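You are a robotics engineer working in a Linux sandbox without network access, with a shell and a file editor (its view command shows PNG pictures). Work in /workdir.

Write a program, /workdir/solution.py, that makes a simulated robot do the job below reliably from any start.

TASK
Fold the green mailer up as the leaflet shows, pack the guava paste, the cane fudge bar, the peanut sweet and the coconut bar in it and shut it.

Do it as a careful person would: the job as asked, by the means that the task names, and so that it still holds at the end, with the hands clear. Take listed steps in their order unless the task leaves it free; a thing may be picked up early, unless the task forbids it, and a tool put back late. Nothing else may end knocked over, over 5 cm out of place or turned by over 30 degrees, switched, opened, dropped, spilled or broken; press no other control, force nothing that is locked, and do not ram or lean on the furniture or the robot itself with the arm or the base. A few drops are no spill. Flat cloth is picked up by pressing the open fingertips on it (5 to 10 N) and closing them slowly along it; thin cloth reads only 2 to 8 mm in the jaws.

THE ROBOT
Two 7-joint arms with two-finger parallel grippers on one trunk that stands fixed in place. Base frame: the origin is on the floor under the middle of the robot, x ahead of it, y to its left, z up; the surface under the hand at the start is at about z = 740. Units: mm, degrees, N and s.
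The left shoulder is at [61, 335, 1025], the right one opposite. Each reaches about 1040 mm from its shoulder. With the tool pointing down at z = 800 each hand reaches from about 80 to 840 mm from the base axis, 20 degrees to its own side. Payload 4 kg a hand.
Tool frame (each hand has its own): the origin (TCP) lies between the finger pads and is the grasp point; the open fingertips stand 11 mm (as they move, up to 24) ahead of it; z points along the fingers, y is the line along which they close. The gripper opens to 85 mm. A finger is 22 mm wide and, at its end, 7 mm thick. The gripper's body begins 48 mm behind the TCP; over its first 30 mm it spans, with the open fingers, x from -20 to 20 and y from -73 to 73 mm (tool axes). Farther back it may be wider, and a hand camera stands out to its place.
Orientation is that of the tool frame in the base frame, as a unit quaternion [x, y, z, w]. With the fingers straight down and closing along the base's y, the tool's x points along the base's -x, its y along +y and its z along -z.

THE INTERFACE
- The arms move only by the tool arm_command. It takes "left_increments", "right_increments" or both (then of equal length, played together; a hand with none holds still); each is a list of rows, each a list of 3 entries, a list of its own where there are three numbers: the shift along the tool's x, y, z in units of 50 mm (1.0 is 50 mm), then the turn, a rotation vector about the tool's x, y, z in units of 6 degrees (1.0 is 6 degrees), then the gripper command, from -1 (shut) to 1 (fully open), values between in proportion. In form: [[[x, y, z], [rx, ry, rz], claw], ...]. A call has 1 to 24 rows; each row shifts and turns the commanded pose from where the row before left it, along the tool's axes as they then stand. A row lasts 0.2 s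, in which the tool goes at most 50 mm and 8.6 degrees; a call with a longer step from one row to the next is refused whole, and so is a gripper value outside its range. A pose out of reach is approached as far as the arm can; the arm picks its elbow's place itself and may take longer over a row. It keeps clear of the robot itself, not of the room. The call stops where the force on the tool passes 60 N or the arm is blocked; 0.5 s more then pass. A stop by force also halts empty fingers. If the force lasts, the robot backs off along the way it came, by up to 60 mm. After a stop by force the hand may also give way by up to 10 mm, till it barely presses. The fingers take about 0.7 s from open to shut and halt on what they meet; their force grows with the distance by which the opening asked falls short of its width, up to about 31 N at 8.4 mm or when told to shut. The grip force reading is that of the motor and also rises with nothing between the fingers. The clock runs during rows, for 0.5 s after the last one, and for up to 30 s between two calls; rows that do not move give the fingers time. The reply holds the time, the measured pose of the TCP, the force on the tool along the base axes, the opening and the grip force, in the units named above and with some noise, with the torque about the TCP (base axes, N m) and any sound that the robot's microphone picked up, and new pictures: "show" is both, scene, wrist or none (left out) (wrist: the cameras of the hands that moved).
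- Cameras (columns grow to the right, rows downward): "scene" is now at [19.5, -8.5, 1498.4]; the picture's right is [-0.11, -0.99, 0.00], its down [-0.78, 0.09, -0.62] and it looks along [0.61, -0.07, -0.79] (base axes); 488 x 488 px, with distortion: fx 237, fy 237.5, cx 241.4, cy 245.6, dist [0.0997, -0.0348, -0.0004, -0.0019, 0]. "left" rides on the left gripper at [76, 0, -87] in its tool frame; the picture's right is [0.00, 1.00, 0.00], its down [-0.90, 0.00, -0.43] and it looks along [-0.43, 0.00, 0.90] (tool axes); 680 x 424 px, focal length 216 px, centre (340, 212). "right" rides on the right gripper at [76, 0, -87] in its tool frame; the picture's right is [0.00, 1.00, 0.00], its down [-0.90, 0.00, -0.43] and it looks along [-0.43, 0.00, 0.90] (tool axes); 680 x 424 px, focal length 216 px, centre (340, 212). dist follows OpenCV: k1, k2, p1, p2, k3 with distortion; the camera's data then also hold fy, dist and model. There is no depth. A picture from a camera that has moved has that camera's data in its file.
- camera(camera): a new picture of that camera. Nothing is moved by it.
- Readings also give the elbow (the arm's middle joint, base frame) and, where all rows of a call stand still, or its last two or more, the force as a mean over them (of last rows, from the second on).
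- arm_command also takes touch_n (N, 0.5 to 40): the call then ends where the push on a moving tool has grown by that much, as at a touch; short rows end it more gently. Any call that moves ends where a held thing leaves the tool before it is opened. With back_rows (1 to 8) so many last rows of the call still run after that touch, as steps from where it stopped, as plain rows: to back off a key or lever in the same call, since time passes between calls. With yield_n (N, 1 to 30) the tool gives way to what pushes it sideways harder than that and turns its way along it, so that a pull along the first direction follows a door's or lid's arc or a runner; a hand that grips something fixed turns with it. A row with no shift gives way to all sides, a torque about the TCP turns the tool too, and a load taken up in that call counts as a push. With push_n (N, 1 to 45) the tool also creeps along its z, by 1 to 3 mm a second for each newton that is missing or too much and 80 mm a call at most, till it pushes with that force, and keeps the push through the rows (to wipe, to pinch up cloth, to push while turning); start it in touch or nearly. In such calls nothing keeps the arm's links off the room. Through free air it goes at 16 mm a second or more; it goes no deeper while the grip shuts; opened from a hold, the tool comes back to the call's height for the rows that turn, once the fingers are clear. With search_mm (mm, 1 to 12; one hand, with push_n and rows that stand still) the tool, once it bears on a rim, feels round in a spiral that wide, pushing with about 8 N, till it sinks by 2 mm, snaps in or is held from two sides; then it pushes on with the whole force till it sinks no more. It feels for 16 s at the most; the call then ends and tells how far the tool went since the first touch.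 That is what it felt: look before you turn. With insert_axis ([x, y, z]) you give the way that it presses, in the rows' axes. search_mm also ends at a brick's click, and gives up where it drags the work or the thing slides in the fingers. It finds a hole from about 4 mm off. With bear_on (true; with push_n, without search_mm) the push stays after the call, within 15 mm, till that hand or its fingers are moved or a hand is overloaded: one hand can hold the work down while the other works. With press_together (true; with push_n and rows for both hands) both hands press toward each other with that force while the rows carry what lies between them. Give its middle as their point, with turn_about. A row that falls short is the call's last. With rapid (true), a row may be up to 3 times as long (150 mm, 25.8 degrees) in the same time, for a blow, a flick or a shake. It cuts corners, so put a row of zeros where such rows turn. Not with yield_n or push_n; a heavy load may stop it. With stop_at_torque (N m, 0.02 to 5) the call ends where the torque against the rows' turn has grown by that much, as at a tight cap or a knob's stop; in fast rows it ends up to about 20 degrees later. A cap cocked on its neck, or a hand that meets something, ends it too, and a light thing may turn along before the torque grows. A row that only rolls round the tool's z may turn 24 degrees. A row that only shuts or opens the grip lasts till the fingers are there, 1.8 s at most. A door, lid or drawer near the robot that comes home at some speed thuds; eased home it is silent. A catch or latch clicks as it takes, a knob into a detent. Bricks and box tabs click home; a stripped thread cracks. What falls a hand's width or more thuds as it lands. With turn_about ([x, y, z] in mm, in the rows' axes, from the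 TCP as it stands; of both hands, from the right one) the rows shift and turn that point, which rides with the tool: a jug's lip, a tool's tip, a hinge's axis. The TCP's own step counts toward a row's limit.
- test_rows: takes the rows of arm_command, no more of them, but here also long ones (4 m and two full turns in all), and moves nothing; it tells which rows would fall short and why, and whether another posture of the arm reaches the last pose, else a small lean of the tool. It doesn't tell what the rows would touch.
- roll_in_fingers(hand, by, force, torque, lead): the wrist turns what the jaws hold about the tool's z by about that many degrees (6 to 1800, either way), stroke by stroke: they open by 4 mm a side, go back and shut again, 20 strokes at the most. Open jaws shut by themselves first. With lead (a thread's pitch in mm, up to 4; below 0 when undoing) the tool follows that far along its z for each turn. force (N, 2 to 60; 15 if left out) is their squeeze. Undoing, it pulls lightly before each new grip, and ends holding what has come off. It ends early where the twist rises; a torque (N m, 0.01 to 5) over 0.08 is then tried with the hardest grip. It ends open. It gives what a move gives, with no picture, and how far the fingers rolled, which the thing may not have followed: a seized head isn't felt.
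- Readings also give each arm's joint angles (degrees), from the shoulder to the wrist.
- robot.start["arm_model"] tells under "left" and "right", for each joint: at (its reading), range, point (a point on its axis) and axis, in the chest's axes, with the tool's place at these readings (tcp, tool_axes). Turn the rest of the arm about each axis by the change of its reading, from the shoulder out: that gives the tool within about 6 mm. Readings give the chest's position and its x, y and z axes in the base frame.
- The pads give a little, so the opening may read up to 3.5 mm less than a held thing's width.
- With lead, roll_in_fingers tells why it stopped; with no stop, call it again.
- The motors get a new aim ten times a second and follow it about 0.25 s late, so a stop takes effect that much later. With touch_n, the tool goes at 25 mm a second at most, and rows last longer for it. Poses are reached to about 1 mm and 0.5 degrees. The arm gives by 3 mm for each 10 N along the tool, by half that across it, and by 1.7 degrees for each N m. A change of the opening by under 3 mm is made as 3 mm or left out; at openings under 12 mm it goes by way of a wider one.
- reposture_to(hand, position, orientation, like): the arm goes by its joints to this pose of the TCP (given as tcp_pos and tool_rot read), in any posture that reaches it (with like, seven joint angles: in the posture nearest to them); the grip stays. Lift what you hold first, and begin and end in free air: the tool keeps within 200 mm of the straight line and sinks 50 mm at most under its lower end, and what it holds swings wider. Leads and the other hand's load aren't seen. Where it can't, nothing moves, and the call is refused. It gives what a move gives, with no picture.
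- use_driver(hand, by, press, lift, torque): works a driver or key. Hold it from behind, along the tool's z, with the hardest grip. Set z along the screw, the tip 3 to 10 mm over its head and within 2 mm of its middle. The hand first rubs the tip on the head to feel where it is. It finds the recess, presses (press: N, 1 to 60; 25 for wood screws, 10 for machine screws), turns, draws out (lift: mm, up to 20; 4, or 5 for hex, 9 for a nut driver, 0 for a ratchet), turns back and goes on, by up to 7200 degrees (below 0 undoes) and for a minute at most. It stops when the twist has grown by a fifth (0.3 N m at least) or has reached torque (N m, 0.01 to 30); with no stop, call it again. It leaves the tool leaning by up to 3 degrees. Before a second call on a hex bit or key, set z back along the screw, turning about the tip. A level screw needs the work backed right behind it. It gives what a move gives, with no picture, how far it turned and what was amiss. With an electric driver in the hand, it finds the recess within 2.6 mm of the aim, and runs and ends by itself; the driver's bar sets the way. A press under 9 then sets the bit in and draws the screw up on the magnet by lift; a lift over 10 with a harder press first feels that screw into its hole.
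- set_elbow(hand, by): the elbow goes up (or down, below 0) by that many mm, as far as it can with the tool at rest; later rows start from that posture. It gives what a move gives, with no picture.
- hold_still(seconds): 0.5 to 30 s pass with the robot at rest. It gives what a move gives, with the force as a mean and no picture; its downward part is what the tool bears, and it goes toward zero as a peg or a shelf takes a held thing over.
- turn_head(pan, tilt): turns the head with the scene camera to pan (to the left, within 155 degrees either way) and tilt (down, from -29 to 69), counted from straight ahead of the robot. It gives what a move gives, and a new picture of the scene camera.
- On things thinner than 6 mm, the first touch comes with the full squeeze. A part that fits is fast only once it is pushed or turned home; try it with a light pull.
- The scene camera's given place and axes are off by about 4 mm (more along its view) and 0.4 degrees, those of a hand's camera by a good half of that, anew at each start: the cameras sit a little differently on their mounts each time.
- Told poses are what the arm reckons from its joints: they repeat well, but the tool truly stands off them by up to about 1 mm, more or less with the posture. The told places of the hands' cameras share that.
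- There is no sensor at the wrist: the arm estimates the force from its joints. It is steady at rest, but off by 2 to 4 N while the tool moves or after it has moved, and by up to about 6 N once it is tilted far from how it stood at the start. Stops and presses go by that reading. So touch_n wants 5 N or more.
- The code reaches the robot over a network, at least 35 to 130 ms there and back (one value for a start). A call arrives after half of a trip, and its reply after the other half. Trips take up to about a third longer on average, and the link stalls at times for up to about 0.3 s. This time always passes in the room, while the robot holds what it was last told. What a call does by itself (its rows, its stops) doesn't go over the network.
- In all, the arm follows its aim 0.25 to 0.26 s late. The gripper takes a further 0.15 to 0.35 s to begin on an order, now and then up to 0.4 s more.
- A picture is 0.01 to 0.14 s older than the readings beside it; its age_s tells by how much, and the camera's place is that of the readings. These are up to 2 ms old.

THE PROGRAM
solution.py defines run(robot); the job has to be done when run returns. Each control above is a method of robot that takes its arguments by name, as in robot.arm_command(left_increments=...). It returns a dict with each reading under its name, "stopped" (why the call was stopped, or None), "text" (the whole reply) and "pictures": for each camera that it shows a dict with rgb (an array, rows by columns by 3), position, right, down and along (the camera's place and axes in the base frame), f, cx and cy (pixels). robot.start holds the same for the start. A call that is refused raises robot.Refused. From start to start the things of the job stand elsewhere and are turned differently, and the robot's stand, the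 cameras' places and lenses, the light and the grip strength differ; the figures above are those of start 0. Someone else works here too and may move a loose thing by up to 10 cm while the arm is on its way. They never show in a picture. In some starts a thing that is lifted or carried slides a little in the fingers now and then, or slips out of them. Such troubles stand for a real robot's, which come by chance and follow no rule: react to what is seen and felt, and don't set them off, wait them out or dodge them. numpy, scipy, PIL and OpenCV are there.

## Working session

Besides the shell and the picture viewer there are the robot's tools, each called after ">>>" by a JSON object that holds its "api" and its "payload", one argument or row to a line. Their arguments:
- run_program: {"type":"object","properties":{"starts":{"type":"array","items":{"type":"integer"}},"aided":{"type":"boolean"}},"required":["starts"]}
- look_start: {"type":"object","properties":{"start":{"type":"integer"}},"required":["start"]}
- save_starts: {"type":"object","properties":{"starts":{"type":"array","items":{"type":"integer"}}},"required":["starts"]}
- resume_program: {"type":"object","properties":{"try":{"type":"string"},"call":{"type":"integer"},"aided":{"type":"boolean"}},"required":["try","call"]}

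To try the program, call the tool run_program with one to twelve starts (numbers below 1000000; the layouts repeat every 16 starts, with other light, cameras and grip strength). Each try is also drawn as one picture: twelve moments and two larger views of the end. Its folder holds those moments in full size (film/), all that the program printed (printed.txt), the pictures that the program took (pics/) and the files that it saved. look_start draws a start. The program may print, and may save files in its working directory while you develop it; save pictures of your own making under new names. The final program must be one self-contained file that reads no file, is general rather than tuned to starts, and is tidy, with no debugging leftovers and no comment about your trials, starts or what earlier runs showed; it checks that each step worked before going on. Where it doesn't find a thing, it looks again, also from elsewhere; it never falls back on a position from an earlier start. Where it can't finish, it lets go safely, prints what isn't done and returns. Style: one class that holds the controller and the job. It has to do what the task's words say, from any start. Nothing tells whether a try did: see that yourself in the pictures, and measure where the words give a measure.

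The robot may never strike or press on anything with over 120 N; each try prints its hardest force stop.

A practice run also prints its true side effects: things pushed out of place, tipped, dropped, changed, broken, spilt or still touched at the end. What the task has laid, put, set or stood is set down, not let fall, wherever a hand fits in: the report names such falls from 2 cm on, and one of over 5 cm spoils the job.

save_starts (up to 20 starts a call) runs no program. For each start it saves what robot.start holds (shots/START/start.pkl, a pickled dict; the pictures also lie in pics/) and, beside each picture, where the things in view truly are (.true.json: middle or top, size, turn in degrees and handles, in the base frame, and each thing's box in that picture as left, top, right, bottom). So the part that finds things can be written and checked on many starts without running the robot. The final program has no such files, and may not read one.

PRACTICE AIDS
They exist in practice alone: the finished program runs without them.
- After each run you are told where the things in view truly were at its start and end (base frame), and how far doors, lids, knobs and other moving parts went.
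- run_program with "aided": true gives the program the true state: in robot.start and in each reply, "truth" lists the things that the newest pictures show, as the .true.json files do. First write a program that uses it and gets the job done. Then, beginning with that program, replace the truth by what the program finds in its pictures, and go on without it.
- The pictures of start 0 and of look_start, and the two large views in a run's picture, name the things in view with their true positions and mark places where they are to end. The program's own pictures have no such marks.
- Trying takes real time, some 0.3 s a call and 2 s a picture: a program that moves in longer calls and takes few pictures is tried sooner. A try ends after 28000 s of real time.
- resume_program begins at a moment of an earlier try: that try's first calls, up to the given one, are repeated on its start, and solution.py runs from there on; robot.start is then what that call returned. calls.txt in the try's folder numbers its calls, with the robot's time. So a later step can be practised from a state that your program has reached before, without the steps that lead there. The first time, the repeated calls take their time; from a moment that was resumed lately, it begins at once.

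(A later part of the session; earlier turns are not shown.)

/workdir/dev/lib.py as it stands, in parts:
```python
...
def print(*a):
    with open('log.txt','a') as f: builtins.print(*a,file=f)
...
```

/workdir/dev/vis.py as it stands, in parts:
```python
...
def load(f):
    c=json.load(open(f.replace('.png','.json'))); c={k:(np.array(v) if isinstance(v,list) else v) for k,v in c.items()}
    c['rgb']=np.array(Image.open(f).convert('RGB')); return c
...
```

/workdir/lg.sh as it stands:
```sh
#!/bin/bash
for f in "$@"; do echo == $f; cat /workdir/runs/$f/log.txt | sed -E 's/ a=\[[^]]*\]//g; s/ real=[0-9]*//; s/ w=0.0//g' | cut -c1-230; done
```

```bash
cd /workdir; ./lg.sh 007_start10 007_start26
```

```text
== 007_start10
[a] t=2.8  | l p=[589.8, -44.0, 771.1] e=[0.8, -0.0, 0.1] F=[0.3, -1.8, -0.6] w=85.3 | r p=[450.5, -250.3, 900.3] e=[0.5, -0.3, 0.3] F=[-0.7, 0.5, -0.8]
[down] t=4.0  | l p=[589.4, -44.0, 753.6] e=[0.4, -0.0, 2.6] F=[-0.5, -1.1, 2.3] w=85.6
[turn20] t=5.8  | l p=[591.0, -43.9, 753.6] e=[2.0, 0.1, 2.6] F=[0.1, -0.6, 4.2] w=85.3
      truth: BASE [567.0, -46.0, 741.0] -86.0 tilt 0
[turn-23] t=7.0  | l p=[589.5, -45.1, 753.5] e=[0.5, -1.1, 2.5] F=[0.1, -3.1, 3.3] w=85.3
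      truth: BASE [568.0, -45.0, 741.0] -87.0 tilt 0
[slow40] t=9.2  | l p=[551.2, -43.9, 753.9] e=[2.2, 0.1, 2.9] F=[2.6, -2.0, 5.0] w=85.3
      truth: BASE [536.0, -45.0, 741.0] -87.0 tilt 0
[fast] t=10.4  | l p=[486.5, -44.4, 753.7] e=[1.5, -0.4, 2.7] F=[2.4, -1.2, 4.1] w=85.3
      truth: BASE [494.0, -46.0, 741.0] -85.0 tilt 0
[up] t=11.3  | l p=[484.9, -44.3, 790.9] e=[-0.1, -0.3, -0.1] F=[0.9, -2.4, -1.1] w=85.3
      truth: BASE [494.0, -46.0, 742.0] -86.0 tilt 0
[a] t=14.6  | l p=[523.4, -45.2, 786.2] e=[0.1, 0.8, -0.3] F=[-0.6, -0.1, -0.7] | r p=[346.5, -55.7, 813.4] e=[0.1, -0.2, -0.1] F=[-2.5, 0.0, -0.9]
[down] t=16.8  | l p=[523.8, -46.7, 768.4] e=[0.5, -0.7, 11.9] F=[-5.8, 4.7, 21.2] | r p=[372.1, -54.1, 725.2] e=[0.7, -0.4, -0.3] F=[-3.3, 0.2, -2.0]
      truth: BASE [494.0, -47.0, 741.0] -86.0 tilt 0
[lift] t=18.4  | r p=[378.9, -53.5, 752.5] e=[-0.5, -0.3, -1.0] F=[-3.4, -1.7, -6.8]
      truth: BASE [495.0, -47.0, 743.0] -86.0 tilt 2, front wall=11.6, back wall=2.1, right outer wall=0.3, left outer wall=0.4
[lift] t=19.6  | r p=[379.3, -53.8, 766.6] e=[-0.1, -0.6, -0.9] F=[-5.1, -0.3, -6.2]
      truth: BASE [496.0, -47.0, 746.0] -86.0 tilt 5, front wall=14.1, back wall=5.3, right outer wall=1, left outer wall=1
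[back] t=20.6  | r p=[351.7, -54.9, 768.0] e=[0.3, 0.2, 0.5] F=[-1.3, 0.4, -3.1]
      truth: BASE [496.0, -47.0, 741.0] -86.0 tilt 0, right outer wall=0.9, left outer wall=0.9
[arc60] t=22.6  | r p=[395.9, -52.1, 791.2] e=[0.7, -0.0, 0.7] F=[-3.6, 0.4, -2.4]
      truth: BASE [496.0, -47.0, 741.0] -86.0 tilt 0, right outer wall=0.9, left outer wall=0.9
[back] t=23.6  | r p=[361.8, -55.2, 778.3] e=[0.4, -0.8, -0.2] F=[-2.2, 0.5, -1.4]
      truth: BASE [496.0, -47.0, 741.0] -86.0 tilt 0, right outer wall=0.9, left outer wall=0.9
[arc90] t=25.8  | r p=[416.4, -51.2, 797.1] e=[0.4, -0.6, 0.3] F=[-3.8, -0.1, -2.4]
      truth: BASE [496.0, -47.0, 741.0] -86.0 tilt 0, right outer wall=0.9, left outer wall=0.9
[back] t=27.0  | r p=[361.8, -55.2, 779.4] e=[0.4, -0.8, 0.9] F=[-1.0, -0.7, -1.9]
      truth: BASE [496.0, -47.0, 741.0] -86.0 tilt 0, right outer wall=0.9, left outer wall=0.9
[arc105] t=29.4  | r p=[427.7, -50.9, 795.8] e=[0.8, -1.0, 0.1] F=[-3.2, 0.5, -2.5]
      truth: BASE [496.0, -47.0, 741.0] -86.0 tilt 0, right outer wall=0.9, left outer wall=0.9
[back] t=30.8  | r p=[361.2, -55.1, 779.0] e=[-0.2, -0.7, 0.5] F=[-2.1, 0.7, -2.0]
      truth: BASE [496.0, -47.0, 741.0] -86.0 tilt 0, right outer wall=0.9, left outer wall=0.9
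      truth: BASE [496.0, -47.0, 741.0] -86.0 tilt 0, right outer wall=0.9, left outer wall=0.9
== 007_start26
[a] t=2.2  | l p=[589.8, -43.7, 770.9] e=[0.8, 0.3, -0.1] F=[-0.1, -0.5, -0.8] w=85.0 | r p=[450.5, -250.1, 899.9] e=[0.5, -0.1, -0.1] F=[0.7, -0.4, 2.4]
[down] t=3.5  | l p=[589.6, -44.6, 753.2] e=[0.6, -0.6, 12.2] F=[-5.2, 3.2, 18.0] w=85.4
[turn20] t=5.3  | l p=[592.9, -44.3, 751.3] e=[3.9, -0.3, 10.3] F=[0.6, 3.4, 14.4] w=88.1
      truth: BASE [570.0, -45.0, 741.0] -87.0 tilt 0
[turn-23] t=6.4  | l p=[590.6, -46.9, 750.9] e=[1.6, -2.9, 9.9] F=[-1.3, -1.0, 13.6] w=87.8
      truth: BASE [571.0, -45.0, 741.0] -87.0 tilt 0
[slow40] t=8.6  | l p=[555.9, -44.9, 751.0] e=[6.9, -0.9, 10.0] F=[5.4, -1.0, 13.7] w=88.1
      truth: BASE [536.0, -43.0, 741.0] -88.0 tilt 0
[fast] t=9.7  | l p=[491.9, -45.6, 750.6] e=[6.9, -1.6, 9.6] F=[5.4, -0.1, 12.9] w=88.1
      truth: BASE [478.0, -47.0, 741.0] -87.0 tilt 0
[up] t=10.7 stopped in row 1 (left hand): the held thing left the tool; the commanded pose is now the measured one | l p=[484.5, -44.3, 780.2] e=[-0.5, -0.3, -0.8] F=[-0.2, 0.3, -0.6] w=85.0
    >> stopped in row 1 (left hand): the held thing left the tool; the commanded pose is now the measured one
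      truth: BASE [476.0, -46.0, 741.0] -87.0 tilt 0
[a] t=14.3  | l p=[506.5, -46.0, 786.9] e=[1.0, 0.5, 0.4] F=[-1.6, -0.2, -2.3] | r p=[328.8, -53.3, 813.4] e=[0.5, -0.2, -0.1] F=[-0.9, -0.3, 0.9]
[down] t=16.4  | l p=[505.9, -46.9, 768.6] e=[0.4, -0.4, 12.1] F=[-5.3, 4.1, 19.4] | r p=[353.5, -51.3, 725.5] e=[0.2, 0.5, -0.0] F=[-1.3, -2.1, 3.5]
      truth: BASE [477.0, -47.0, 741.0] -87.0 tilt 0
[lift] t=18.0  | r p=[360.7, -51.5, 752.6] e=[-0.5, -0.1, -0.9] F=[-1.7, -2.3, -3.7]
      truth: BASE [477.0, -47.0, 743.0] -87.0 tilt 2, front wall=11.9, back wall=1.5, right outer wall=0.3, left outer wall=0.3
[lift] t=19.2  | r p=[360.4, -51.3, 766.4] e=[-0.8, 0.1, -1.1] F=[-2.5, -1.9, -3.9]
      truth: BASE [478.0, -47.0, 746.0] -87.0 tilt 4, front wall=14.3, back wall=4.4, right outer wall=0.8, left outer wall=0.8
[back] t=20.1  | r p=[333.2, -53.0, 767.9] e=[-0.1, -0.1, 0.4] F=[0.8, -2.1, 1.7]
      truth: BASE [478.0, -47.0, 741.0] -87.0 tilt 0, right outer wall=0.8, left outer wall=0.8
[arc75] t=22.2  | r p=[387.1, -50.3, 795.5] e=[-0.0, -0.3, 0.5] F=[-2.2, -1.9, 0.6]
      truth: BASE [478.0, -47.0, 741.0] -87.0 tilt 0, right outer wall=0.8, left outer wall=0.8
[back] t=23.4  | r p=[343.5, -52.3, 779.0] e=[0.2, 0.0, 0.5] F=[-0.5, -1.7, 1.7]
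      truth: BASE [478.0, -47.0, 741.0] -87.0 tilt 0, right outer wall=0.8, left outer wall=0.8
[arc120] t=25.9  | r p=[418.8, -48.5, 791.8] e=[-0.3, -0.1, 0.0] F=[-1.8, -2.1, 1.7]
      truth: BASE [478.0, -47.0, 741.0] -87.0 tilt 0, right outer wall=0.8, left outer wall=0.8
[back] t=27.3  | r p=[342.9, -52.7, 778.8] e=[-0.4, -0.4, 0.3] F=[2.5, -0.6, 0.6]
      truth: BASE [478.0, -47.0, 741.0] -87.0 tilt 0, right outer wall=0.8, left outer wall=0.8
      truth: BASE [478.0, -47.0, 741.0] -87.0 tilt 0, right outer wall=0.8, left outer wall=0.8
```

```bash
cd /workdir; ls; ls dev runs; cat dev/lib.py; cat mk.sh lg.sh
```

```text
dev
lg.sh
mk.sh
mont.py
pics
runs
shots
solution.py
start0
tmp
dev:
e1.py
e2.py
e3.py
e4.py
e5.py
e6.py
lib.py
vis.py

runs:
002_start1
003_start10
004_start10
005_start10
005_start9
006_start10
006_start26
006_start42
006_start58
007_start10
007_start26
import numpy as np, cv2, time, json, pickle
from scipy.spatial.transform import Rotation as Rot, Slerp
from PIL import Image
T0=time.time()
def unit(v):
    v=np.asarray(v,float); return v/np.linalg.norm(v)
def frame(z,y):
    z=unit(z); y=np.asarray(y,float); y=unit(y-z*(y@z)); return np.column_stack([np.cross(y,z),y,z])
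def rot(axis,deg): return Rot.from_rotvec(unit(axis)*np.radians(deg)).as_matrix()
def down(yaw): return rot([0,0,1],yaw)@np.diag([-1.,1,-1])
def sind(a): return np.sin(np.radians(a))
def cosd(a): return np.cos(np.radians(a))

class Bot:
    def __init__(s,robot,grip=None):
        s.r=robot; s.last=robot.start
        s.grip={h:(0 if s.last[h+'_gripper_width']<3 else min(85,s.last[h+'_gripper_width'])) for h in('left','right')}
        s.cmd={h:s.pose(h) for h in('left','right')}
    def pose(s,h):
        return np.array(s.last[h+'_tcp_pos'],float),Rot.from_quat(s.last[h+'_tool_rot']).as_matrix()
    def rows(s,h,way,step=45,turn=8,n=None):
        p,R=s.cmd[h]; g=s.grip[h]; out=[]
        for w in way:
            q,Q,G=(list(w)+[None,None])[:3]
            q=p if q is None else np.asarray(q,float); Q=R if Q is None else Q; G=g if G is None else G
            rv=Rot.from_matrix(R.T@Q).as_rotvec()
            k=max(1,int(np.ceil(max(np.linalg.norm(q-p)/step,np.degrees(np.linalg.norm(rv))/turn)))) if n is None else n
            for i in range(k):
                Ri=R@Rot.from_rotvec(rv*i/k).as_matrix()
                out.append([(Ri.T@(q-p)/k/50).tolist(),(np.degrees(rv)/k/6).tolist(),float(np.clip(G/42.5-1,-1,1))])
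            p,R,g=q,Q,G
        s.grip[h]=g; s.cmd[h]=(p,R)
        return out
    def go(s,left=None,right=None,step=45,turn=8,n=None,hold=0,show=None,tag='',**kw):
        R={}
        if left: R['left']=s.rows('left',left,step,turn,n)
        if right: R['right']=s.rows('right',right,step,turn,n)
        m=max(len(v) for v in R.values())+hold
        for h,v in R.items():
            while len(v)<m: v.append([[0,0,0],[0,0,0],v[-1][2]])
        for i in range(0,m,24):
            a={h+'_increments':v[i:i+24] for h,v in R.items()}
            if show and i+24>=m: a['show']=show
            s.last=s.r.arm_command(**a,**kw)
            if s.last['stopped']: break
        s.log(tag,R.keys())
        if s.last['stopped'] or 'short by' in s.last['text']:
            for h in R: s.cmd[h]=s.pose(h)
        if show: angles(s.last)
        return s.last
    def mv(s,h,*way,**kw): return s.go(**{h:list(way)},**kw)
    def log(s,tag,hs=('left','right')):
        L=s.last; o=[]
        for h in hs:
            p,R=s.pose(h); e=p-s.cmd[h][0]; a=np.degrees(Rot.from_matrix(R@s.cmd[h][1].T).as_rotvec())
            o.append(f"| {h[0]} p={L[h+'_tcp_pos']} e={np.round(e,1).tolist()} a={np.round(a,1).tolist()} F={L[h+'_force']} w={L[h+'_gripper_width']}")
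        print(f"[{tag}] t={L['time_s']} real={time.time()-T0:.0f} {L['stopped'] or ''}",*o)
        for l in L['text'].split('\n'):
            if not l.startswith(('left_','right_','time_s','chest','head','left joints','right joints')): print('    >>',l)
    def cam(s,c):
        r=s.r.camera(camera=c); angles(r); return r
class Box:
    def __init__(s,c,yaw):
        s.c=np.array([c[0],c[1],740.]); s.yaw=yaw; s.R=rot([0,0,1],yaw)
    def p(s,u,v,w): return s.c+s.R@np.array([u,v,w],float)
    def d(s,u,v,w): return s.R@np.array([u,v,w],float)
def angles(L):
    T=L.get('truth') or []
    o=[]
    for t in T:
        if t['name']=='green mailer': o.append(f"BASE {t['centre']} {t['yaw']} tilt {t['tilt']}")
        elif 'now' in t and abs(t['now'])>0.2: o.append(f"{t['name'][13:]}={t['now']:g}")
    print('      truth:',', '.join(o))
def tip(p,R,ahead=24.2,x=0,y=0): return np.asarray(p)-R@np.array([x,y,ahead])
import os,builtins
def print(*a):
    with open('log.txt','a') as f: builtins.print(*a,file=f)
START=int(os.getcwd().split('start')[-1].split('_')[0]) if 'start' in os.getcwd() else 0
#!/bin/bash
cat "$@" > /workdir/solution.py
#!/bin/bash
for f in "$@"; do echo == $f; cat /workdir/runs/$f/log.txt | sed -E 's/ a=\[[^]]*\]//g; s/ real=[0-9]*//; s/ w=0.0//g' | cut -c1-230; done
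```

```bash
cd /workdir; cat dev/e6.py; cat dev/vis.py; cat mont.py; ls runs/007_start10; cat runs/007_start10/calls.txt | head -30
```

```text
def base(b): 
    m=[t for t in b.last['truth'] if t['name']=='green mailer'][0]
    return Box(m['centre'],m['yaw'])
def run(robot):
    b=Bot(robot); B=base(b); k=START//16
    dz=[0,-10][k]
    RL=down(3)
    b.go(left=[(tip(B.p(0,20,20),RL,ahead=11),RL,85)],right=[([450,-250,900],rot([0,1,0],-20)@down(0),0)],tag='a')
    b.mv('left',(tip(B.p(0,20,dz),RL,ahead=11),),step=8,tag='down')
    b.mv('left',(None,down(23)),turn=4,tag='turn20',show='wrist')
    b.mv('left',(None,down(0)),turn=8,tag='turn-23',show='wrist')
    B=base(b); p=b.cmd['left'][0]
    b.mv('left',(p+[-40,0,0],),step=5,tag='slow40',show='wrist')
    B=base(b); p=b.cmd['left'][0]
    b.mv('left',(p+[472-B.c[0],0,0],),step=25,tag='fast',show='wrist')
    b.mv('left',(b.cmd['left'][0]+[0,0,40],),tag='up',show='wrist')
    B=base(b)
    RL=rot(B.d(0,1,0),-20)@down(90)
    R0=rot([0,1,0],-35)@down(B.yaw+90)
    def P(v,w): return tip(B.p(0,v,w),R0,x=-11)
    b.go(left=[(tip(B.p(0,30,20),RL,x=-11),RL,0)],right=[(P(-125,60),R0,0)],tag='a')
    b.go(left=[(tip(B.p(0,30,-10),RL,x=-11),RL,0)],right=[(P(-120,0),),(P(-100,-28),)],step=15,tag='down',show='wrist')
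    def arc(a,r=42): return P(-54-r*cosd(a)-1.25*sind(a),1.25+r*sind(a)-1.25*cosd(a))
    b.mv('right',(P(-92,-28),),(P(-92,0),),step=10,tag='lift',hold=1,show='wrist')
    b.mv('right',(P(-92,14),),step=10,tag='lift',hold=1,show='wrist')
    b.mv('right',(P(-120,14),),tag='back',show='wrist')
    for a in [(60,90,105),(75,120)][k]:
        b.mv('right',(P(-92,14),),(arc(45),),*[(arc(x),) for x in range(60,a+1,15)],step=12,tag=f'arc{a}',hold=1,show='wrist')
        b.mv('right',(P(-110,25),),step=20,tag='back',show='wrist')
    b.r.hold_still(seconds=4); b.cam('right')
import numpy as np, cv2, json
from PIL import Image
def load(f):
    c=json.load(open(f.replace('.png','.json'))); c={k:(np.array(v) if isinstance(v,list) else v) for k,v in c.items()}
    c['rgb']=np.array(Image.open(f).convert('RGB')); return c
def proj(c,P):
    d=np.asarray(P,float)-c['position']; z=d@c['along']; x=d@c['right']/z; y=d@c['down']/z
    if 'dist' in c:
        k1,k2,p1,p2,k3=c['dist']; r=x*x+y*y; g=1+k1*r+k2*r*r+k3*r**3
        x,y=x*g+2*p1*x*y+p2*(r+2*x*x),y*g+p1*(r+2*y*y)+2*p2*x*y
    return np.stack([c['cx']+c['f']*x,c['cy']+c.get('fy',c['f'])*y],-1),z
def plane(c,o,a,b,ra,rb,s,off=0.5):
    A,Bb=np.meshgrid(np.arange(ra[0],ra[1],1/s),np.arange(rb[1],rb[0],-1/s))
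    P=np.asarray(o,float)+A[...,None]*np.asarray(a,float)+Bb[...,None]*np.asarray(b,float)
    uv,z=proj(c,P); uv=(uv-off).astype(np.float32); uv[z<1]=-10
    return cv2.remap(c['rgb'],uv[...,0],uv[...,1],cv2.INTER_CUBIC)
def grid(im,ra,rb,s,st=20):
    im=im.copy(); ov=im.copy()
    for a in range(int(np.ceil(ra[0]/st))*st,ra[1],st):
        x=int(round((a-ra[0])*s)); cv2.line(ov,(x,0),(x,im.shape[0]),(255,255,0),1); cv2.putText(im,str(a),(x+1,12),0,0.4,(255,0,255),1)
    for b in range(int(np.ceil(rb[0]/st))*st,rb[1],st):
        y=int(round((rb[1]-b)*s)); cv2.line(ov,(0,y),(im.shape[1],y),(255,255,0),1); cv2.putText(im,str(b),(1,y-1),0,0.4,(255,0,255),1)
    return cv2.addWeighted(im,0.75,ov,0.25,0)
import sys
from PIL import Image, ImageDraw
# mont.py out cols scale files...
out,cols,sc=sys.argv[1],int(sys.argv[2]),float(sys.argv[3]); fs=sys.argv[4:]
ims=[Image.open(f).convert('RGB') for f in fs]
ims=[i.resize((int(i.width*sc),int(i.height*sc)),Image.LANCZOS) for i in ims]
w=max(i.width for i in ims);h=max(i.height for i in ims)
W=Image.new('RGB',(w*cols,h*((len(ims)+cols-1)//cols)))
for k,i in enumerate(ims):
    d=ImageDraw.Draw(i); d.rectangle((0,0,110,12),fill='black'); d.text((2,0),fs[k].split('/')[-1],fill='yellow')
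    W.paste(i,((k%cols)*w,(k//cols)*h))
W.save(out)
calls.txt
film
film.png
log.txt
pics
printed.txt
solution.py
1 2.8 s arm_command
2 4.0 s arm_command
3 5.8 s arm_command
4 7.0 s arm_command
5 9.2 s arm_command
6 10.4 s arm_command
7 11.3 s arm_command
8 14.6 s arm_command
9 16.8 s arm_command
10 18.4 s arm_command
11 19.6 s arm_command
12 20.6 s arm_command
13 22.6 s arm_command
14 23.6 s arm_command
15 25.8 s arm_command
16 27.0 s arm_command
17 29.4 s arm_command
18 30.8 s arm_command
19 35.4 s hold_still
20 35.5 s camera
```

View /workdir/start0/pics/000_scene.png

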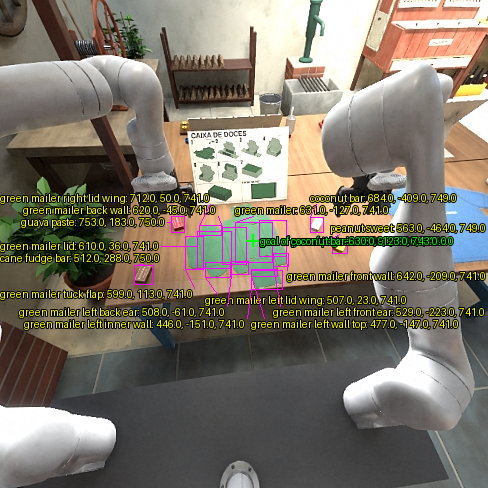

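View /workdir/runs/007_start10/film.png

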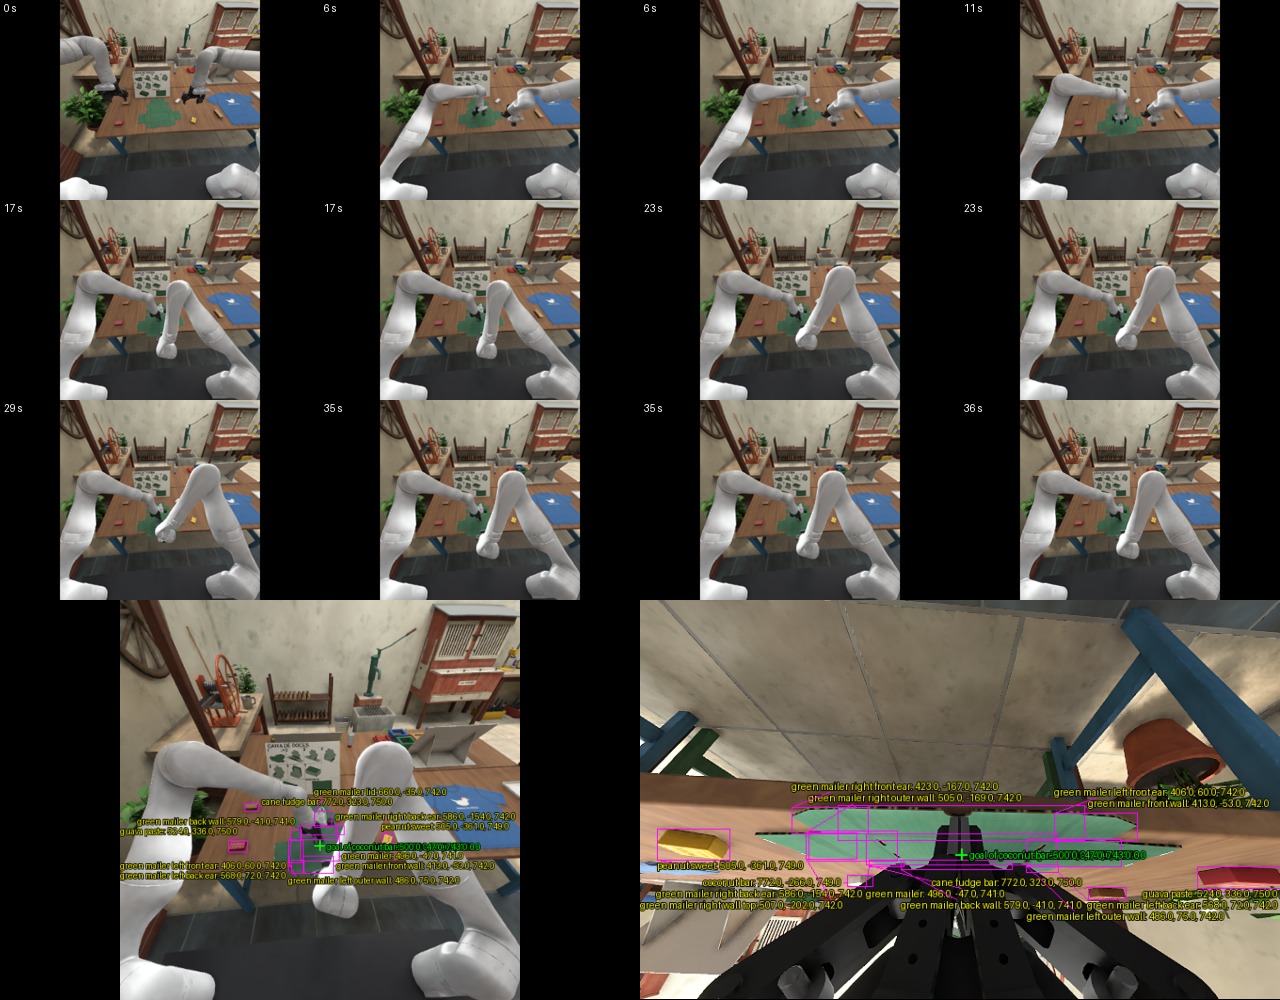

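```bash
cd /workdir; ./lg.sh 007_start10 | tail -50; ls tmp | head -50; cat shots/10/pics/000_scene.true.json | python3 -c "
import json,sys
for t in json.load(sys.stdin): print(json.dumps(t)[:420])"
```

```text
== 007_start10
[a] t=2.8  | l p=[589.8, -44.0, 771.1] e=[0.8, -0.0, 0.1] F=[0.3, -1.8, -0.6] w=85.3 | r p=[450.5, -250.3, 900.3] e=[0.5, -0.3, 0.3] F=[-0.7, 0.5, -0.8]
[down] t=4.0  | l p=[589.4, -44.0, 753.6] e=[0.4, -0.0, 2.6] F=[-0.5, -1.1, 2.3] w=85.6
[turn20] t=5.8  | l p=[591.0, -43.9, 753.6] e=[2.0, 0.1, 2.6] F=[0.1, -0.6, 4.2] w=85.3
      truth: BASE [567.0, -46.0, 741.0] -86.0 tilt 0
[turn-23] t=7.0  | l p=[589.5, -45.1, 753.5] e=[0.5, -1.1, 2.5] F=[0.1, -3.1, 3.3] w=85.3
      truth: BASE [568.0, -45.0, 741.0] -87.0 tilt 0
[slow40] t=9.2  | l p=[551.2, -43.9, 753.9] e=[2.2, 0.1, 2.9] F=[2.6, -2.0, 5.0] w=85.3
      truth: BASE [536.0, -45.0, 741.0] -87.0 tilt 0
[fast] t=10.4  | l p=[486.5, -44.4, 753.7] e=[1.5, -0.4, 2.7] F=[2.4, -1.2, 4.1] w=85.3
      truth: BASE [494.0, -46.0, 741.0] -85.0 tilt 0
[up] t=11.3  | l p=[484.9, -44.3, 790.9] e=[-0.1, -0.3, -0.1] F=[0.9, -2.4, -1.1] w=85.3
      truth: BASE [494.0, -46.0, 742.0] -86.0 tilt 0
[a] t=14.6  | l p=[523.4, -45.2, 786.2] e=[0.1, 0.8, -0.3] F=[-0.6, -0.1, -0.7] | r p=[346.5, -55.7, 813.4] e=[0.1, -0.2, -0.1] F=[-2.5, 0.0, -0.9]
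[down] t=16.8  | l p=[523.8, -46.7, 768.4] e=[0.5, -0.7, 11.9] F=[-5.8, 4.7, 21.2] | r p=[372.1, -54.1, 725.2] e=[0.7, -0.4, -0.3] F=[-3.3, 0.2, -2.0]
      truth: BASE [494.0, -47.0, 741.0] -86.0 tilt 0
[lift] t=18.4  | r p=[378.9, -53.5, 752.5] e=[-0.5, -0.3, -1.0] F=[-3.4, -1.7, -6.8]
      truth: BASE [495.0, -47.0, 743.0] -86.0 tilt 2, front wall=11.6, back wall=2.1, right outer wall=0.3, left outer wall=0.4
[lift] t=19.6  | r p=[379.3, -53.8, 766.6] e=[-0.1, -0.6, -0.9] F=[-5.1, -0.3, -6.2]
      truth: BASE [496.0, -47.0, 746.0] -86.0 tilt 5, front wall=14.1, back wall=5.3, right outer wall=1, left outer wall=1
[back] t=20.6  | r p=[351.7, -54.9, 768.0] e=[0.3, 0.2, 0.5] F=[-1.3, 0.4, -3.1]
      truth: BASE [496.0, -47.0, 741.0] -86.0 tilt 0, right outer wall=0.9, left outer wall=0.9
[arc60] t=22.6  | r p=[395.9, -52.1, 791.2] e=[0.7, -0.0, 0.7] F=[-3.6, 0.4, -2.4]
      truth: BASE [496.0, -47.0, 741.0] -86.0 tilt 0, right outer wall=0.9, left outer wall=0.9
[back] t=23.6  | r p=[361.8, -55.2, 778.3] e=[0.4, -0.8, -0.2] F=[-2.2, 0.5, -1.4]
      truth: BASE [496.0, -47.0, 741.0] -86.0 tilt 0, right outer wall=0.9, left outer wall=0.9
[arc90] t=25.8  | r p=[416.4, -51.2, 797.1] e=[0.4, -0.6, 0.3] F=[-3.8, -0.1, -2.4]
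      truth: BASE [496.0, -47.0, 741.0] -86.0 tilt 0, right outer wall=0.9, left outer wall=0.9
[back] t=27.0  | r p=[361.8, -55.2, 779.4] e=[0.4, -0.8, 0.9] F=[-1.0, -0.7, -1.9]
      truth: BASE [496.0, -47.0, 741.0] -86.0 tilt 0, right outer wall=0.9, left outer wall=0.9
[arc105] t=29.4  | r p=[427.7, -50.9, 795.8] e=[0.8, -1.0, 0.1] F=[-3.2, 0.5, -2.5]
      truth: BASE [496.0, -47.0, 741.0] -86.0 tilt 0, right outer wall=0.9, left outer wall=0.9
[back] t=30.8  | r p=[361.2, -55.1, 779.0] e=[-0.2, -0.7, 0.5] F=[-2.1, 0.7, -2.0]
      truth: BASE [496.0, -47.0, 741.0] -86.0 tilt 0, right outer wall=0.9, left outer wall=0.9
      truth: BASE [496.0, -47.0, 741.0] -86.0 tilt 0, right outer wall=0.9, left outer wall=0.9
a.png
all.png
b.png
o.py
tab.py
"time_s"
"things"
```

```bash
cd /workdir; python3 -c "
import pickle,json
for k in (10,0):
    s=pickle.load(open(f'shots/{k}/start.pkl','rb'))
    print({a:b for a,b in s.items() if a not in('pictures','text','arm_model','truth')})
    if k==10: print(json.dumps(s['arm_model']))
for k in range(16):
    s=pickle.load(open(f'shots/{k}/start.pkl','rb')); print(k,s['left_joint angles'],s['right_joint angles'],s['left_tcp_pos'],s['right_tcp_pos'])
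"; python3 -c "
import json
for t in json.load(open('/workdir/shots/10/pics/000_scene.true.json'))['things']: print(json.dumps(t)[:330])"
```

```text
{'stopped': None, 'time_s': 0.0, 'left_tcp_pos': [487.5, 239.3, 1071.0], 'left_tool_rot': [0.0, 1.0, 0.0, 0.0], 'left_force': [0.0, 0.0, 0.0], 'left_wrist_torque': [0.0, 0.0, 0.0], 'left_gripper_width': 85.3, 'left_gripper_force': 0.0, 'left_joint angles': [-20.2, 24.4, -49.7, 79.7, 18.5, 84.3, 151.2], 'left_elbow': [215.9, 396.0, 1409.9], 'right_tcp_pos': [476.2, -261.8, 1027.2], 'right_tool_rot': [0.0, 1.0, 0.0, 0.0], 'right_force': [0.0, 0.0, 0.0], 'right_wrist_torque': [0.0, 0.0, 0.0], 'right_gripper_width': 85.3, 'right_gripper_force': 0.0, 'right_joint angles': [-36.0, 37.6, -79.4, 88.6, 37.0, 84.7, 135.2], 'right_elbow': [256.9, -486.1, 1362.1], 'chest position': [-0.2, -0.0, 1024.7], 'chest axes': [[1.0, 0.0, 0.0], [0.0, 1.0, 0.0], [0.0, 0.0, 1.0]], 'head pan, tilt': [-3.8, 44.6]}
{"left": {"at": [-20.2, 24.41, -49.75, 79.69, 18.48, 84.28, 151.22], "range": [[-175.0, 175.0], [-126.0, 126.0], [-175.0, 175.0], [2.0, 145.0], [-175.0, 175.0], [-117.0, 117.0], [-175.0, 175.0]], "point": [[60.0, 330.0, -128.4], [58.1, 335.0, 0.0], [137.5, 371.0, 191.6], [216.4, 395.7, 385.2], [395.4, 290.4, 366.4], [487.7, 239.5, 355.8], [487.6, 239.3, 188.4]], "axis": [[0.0, 0.0, -1.0], [-0.3453, 0.9385, 0.0], [0.3879, 0.1427, 0.9106], [0.4291, 0.8464, -0.3154], [0.872, -0.4793, -0.0997], [0.4816, 0.8764, -0.0001], [-0.0001, -0.0001, -1.0]], "slides": [false, false, false, false, false, false, false], "tcp": [487.6, 239.3, 46.3], "tool_axes": [[-1.0, 0.0003, 0.0001], [0.0003, 1.0, -0.0001], [-0.0001, -0.0001, -1.0]]}, "right": {"at": [-35.98, 37.58, -79.4, 88.6, 37.03, 84.66, 135.23], "range": [[-175.0, 175.0], [-126.0, 126.0], [-175.0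, 175.0], [2.0, 145.0], [-175.0, 175.0], [-117.0, 117.0], [-175.0, 175.0]], "point": [[60.0, -330.0, -128.4], [56.8, -334.4, 0.0], [156.9, -414.9, 166.7], [257.4, -486.4, 337.3], [401.5, -336.5, 321.7], [476.3, -262.1, 311.9], [476.3, -262.0, 144.4]], "axis": [[0.0, 0.0, 1.0], [0.5875, 0.8092, 0.0], [-0.4936, 0.3583, -0.7924], [-0.5223, 0.6065, 0.5995], [-0.7072, -0.7008, 0.0928], [-0.7039, 0.7103, -0.0002], [-0.0003, 0.0, 1.0]], "slides": [false, false, false, false, false, false, false], "tcp": [476.3, -262.0, 2.4], "tool_axes": [[-1.0, 0.0005, -0.0003], [0.0005, 1.0, 0.0], [0.0003, 0.0, -1.0]]}}
{'stopped': None, 'time_s': 0.0, 'left_tcp_pos': [528.2, 128.4, 1018.6], 'left_tool_rot': [0.0, 1.0, 0.0, 0.0], 'left_force': [0.0, 0.0, 0.0], 'left_wrist_torque': [0.0, 0.0, 0.0], 'left_gripper_width': 85.0, 'left_gripper_force': 0.0, 'left_joint angles': [6.9, 31.7, -28.7, 72.6, 14.8, 79.4, 145.3], 'left_elbow': [278.1, 309.9, 1383.9], 'right_tcp_pos': [511.8, -405.9, 987.9], 'right_tool_rot': [0.0, 1.0, 0.0, 0.001], 'right_force': [0.0, 0.0, 0.0], 'right_wrist_torque': [0.0, 0.0, 0.0], 'right_gripper_width': 85.0, 'right_gripper_force': 0.0, 'right_joint angles': [32.8, 37.1, 72.8, 89.9, -35.9, 79.8, -136.7], 'right_elbow': [283.0, -198.0, 1357.0], 'chest position': [-0.3, -0.1, 1024.6], 'chest axes': [[1.0, 0.0, 0.0], [0.0, 1.0, 0.0], [0.0, 0.0, 1.0]], 'head pan, tilt': [-6.4, 51.9]}
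0 [6.9, 31.7, -28.7, 72.6, 14.8, 79.4, 145.3] [32.8, 37.1, 72.8, 89.9, -35.9, 79.8, -136.7] [528.2, 128.4, 1018.6] [511.8, -405.9, 987.9]
1 [-13.4, 21.4, -35.1, 86.2, 12.6, 76.3, 157.2] [-28.3, 44.8, -62.9, 77.4, 39.5, 80.9, 146.7] [484.1, 247.0, 1035.3] [570.2, -301.5, 972.1]
2 [-25.9, 21.8, -66.7, 89.3, 20.1, 82.2, 137.9] [-17.1, 31.2, -55.2, 80.2, 25.5, 81.5, 142.0] [418.5, 190.4, 1067.7] [504.4, -204.6, 1034.7]
3 [-0.2, 29.8, -35.3, 74.5, 16.9, 80.8, 145.9] [-29.6, 22.3, -71.3, 89.1, 21.2, 83.8, 137.3] [519.7, 158.0, 1033.7] [415.1, -197.9, 1075.2]
4 [2.4, 13.6, -25.6, 89.5, 6.0, 78.3, 151.4] [1.2, 20.8, -37.9, 83.9, 12.8, 79.6, 140.5] [423.3, 178.7, 1061.7] [440.4, -131.3, 1054.7]
5 [-1.8, 29.3, -36.5, 74.5, 17.1, 81.5, 146.3] [-10.6, 32.9, -46.3, 85.4, 24.4, 72.0, 141.4] [518.0, 164.8, 1040.1] [510.7, -186.1, 976.9]
6 [-10.0, 29.9, -47.1, 76.1, 21.5, 83.1, 144.2] [-35.5, 36.8, -78.8, 87.6, 36.2, 85.3, 136.0] [510.8, 184.8, 1046.9] [476.9, -260.4, 1033.7]
7 [6.1, 19.4, -29.5, 86.1, 9.6, 76.9, 143.7] [-52.6, 37.0, -92.5, 92.3, 36.9, 89.7, 139.2] [439.7, 134.1, 1043.4] [435.8, -324.5, 1057.4]
8 [-11.1, 25.0, -35.9, 88.1, 15.1, 71.8, 152.9] [-37.7, 39.6, -81.4, 91.6, 39.4, 83.3, 133.3] [493.2, 228.3, 1001.7] [472.7, -268.6, 1011.3]
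9 [-26.2, 41.5, -72.4, 89.2, 40.1, 79.0, 130.0] [-21.1, 33.6, -56.7, 89.8, 29.0, 72.6, 139.9] [497.4, 219.7, 978.9] [495.9, -221.4, 977.0]
10 [-20.2, 24.4, -49.7, 79.7, 18.5, 84.3, 151.2] [-36.0, 37.6, -79.4, 88.6, 37.0, 84.7, 135.2] [487.5, 239.3, 1071.0] [476.2, -261.8, 1027.2]
11 [16.9, 22.1, -22.5, 75.8, 8.3, 83.6, 141.3] [-31.0, 40.0, -60.6, 82.7, 35.1, 77.4, 148.9] [451.1, 89.3, 1072.2] [545.0, -310.1, 977.1]
12 [0.1, 18.0, -34.9, 85.2, 10.3, 80.1, 144.5] [-14.8, 32.0, -49.3, 86.9, 24.9, 72.6, 142.2] [434.8, 150.8, 1063.7] [503.7, -204.1, 983.3]
13 [-7.0, 24.5, -34.7, 78.9, 13.8, 80.8, 152.5] [-30.2, 33.2, -69.9, 85.3, 31.3, 83.1, 139.7] [502.2, 208.1, 1051.0] [485.2, -245.3, 1036.5]
14 [11.9, 18.1, -22.5, 79.8, 6.8, 83.5, 145.9] [-31.4, 37.1, -56.5, 84.3, 31.4, 75.3, 152.4] [441.1, 128.2, 1081.2] [536.4, -320.8, 977.5]
15 [-8.2, 29.2, -39.1, 85.4, 18.8, 72.1, 146.9] [-22.7, 32.5, -62.6, 81.8, 28.7, 82.8, 140.3] [506.1, 196.0, 989.7] [497.3, -219.0, 1037.4]
{"name": "green mailer", "centre": [569.0, -45.0, 741.0], "size": [186.0, 108.0, 3.0], "yaw": -87.0, "tilt": 0, "foot_top_z": [740.0, 743.0], "box": [220, 272, 269, 299]}
{"name": "guava paste", "centre": [524.0, 336.0, 750.0], "size": [66.0, 40.0, 20.0], "yaw": -89.0, "tilt": 0, "foot_top_z": [740.0, 760.0], "box": [132, 293, 155, 307]}
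{"name": "green mailer inside", "top": [573.0, -44.0, 743.0], "size": [142.0, 81.0], "yaw": -87.0}
{"name": "cane fudge bar", "centre": [772.0, 323.0, 750.0], "size": [64.0, 38.0, 20.0], "yaw": -90.0, "tilt": 0, "foot_top_z": [740.0, 760.0], "box": [152, 248, 169, 257]}
{"name": "peanut sweet", "centre": [505.0, -361.0, 749.0], "size": [58.0, 38.0, 18.0], "yaw": 149.0, "tilt": 0, "foot_top_z": [740.0, 758.0], "box": [319, 285, 333, 302]}
{"name": "coconut bar", "centre": [772.0, -266.0, 749.0], "size": [68.0, 34.0, 18.0], "yaw": 136.0, "tilt": 0, "foot_top_z": [740.0, 758.0], "box": [280, 240, 294, 253]}
{"name": "green mailer right front ear", "centre": [494.0, -163.0, 741.0], "handles": [[499.0, -181.0, 741.0]], "moves": "turns", "axis": [-1.0, -0.05, 0.0], "pivot": [491.0, -139.0, 741.0], "now": -0.0, "shut_open": [90.0, 0.0], "box": [268, 294, 282, 307]}
{"name": "green mailer right inner wall", "centre": [580.0, -231.0, 741.0], "handles": [[581.0, -252.0, 741.0]], "moves": "turns", "axis": [-1.0, -0.05, 0.0], "pivot": [578.0, -203.0, 741.0], "now": 0.0, "shut_open": [90.0, 0.0], "box": [278, 271, 298, 292]}
{"name": "green mailer right wall top", "centre": [578.0, -199.0, 741.0], "moves": "turns", "axis": [-1.0, -0.05, 0.0], "pivot": [578.0, -196.0, 741.0], "now": 0.0, "shut_open": [90.0, 0.0], "box": [277, 271, 285, 292]}
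{"name": "green mailer right outer wall", "centre": [576.0, -167.0, 741.0], "moves": "turns", "axis": [-1.0, -0.05, 0.0], "pivot": [575.0, -138.0, 741.0], "now": -0.0, "shut_open": [90.0, 0.0], "box": [263, 271, 283, 294]}
{"name": "green mailer left inner wall", "centre": [559.0, 142.0, 741.0], "handles": [[558.0, 162.0, 741.0]], "moves": "turns", "axis": [1.0, 0.05, 0.0], "pivot": [561.0, 113.0, 741.0], "now": 0.0, "shut_open": [90.0, 0.0], "box": [188, 279, 205, 302]}
{"name": "green mailer right back ear", "centre": [657.0, -154.0, 741.0], "handles": [[654.0, -172.0, 741.0]], "moves": "turns", "axis": [-1.0, -0.05, 0.0], "pivot": [658.0, -130.0, 741.0], "now": 0.0, "shut_open": [90.0, 0.0], "box": [260, 262, 273, 272]}
{"name": "green mailer front wall", "centre": [487.0, -49.0, 741.0], "moves": "turns", "axis": [-0.05, 1.0, 0.0], "pivot": [516.0, -48.0, 741.0], "now": 0.0, "shut_open": [90.0, 0.0], "box": [222, 294, 270, 313]}
{"name": "green mailer left wall top", "centre": [561.0, 110.0, 741.0], "moves": "turns", "axis": [1.0, 0.05, 0.0], "pivot": [561.0, 106.0, 741.0], "now": 0.0, "shut_open": [90.0, 0.0], "box": [204, 279, 206, 300]}
{"name": "green mailer left front ear", "centre": [482.0, 64.0, 741.0], "handles": [[485.0, 83.0, 741.0]], "moves": "turns", "axis": [1.0, 0.05, 0.0], "pivot": [481.0, 41.0, 741.0], "now": -0.0, "shut_open": [90.0, 0.0], "box": [209, 299, 223, 313]}
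{"name": "green mailer left outer wall", "centre": [563.0, 78.0, 741.0], "moves": "turns", "axis": [1.0, 0.05, 0.0], "pivot": [564.0, 48.0, 741.0], "now": -0.0, "shut_open": [90.0, 0.0], "box": [206, 276, 221, 301]}
```

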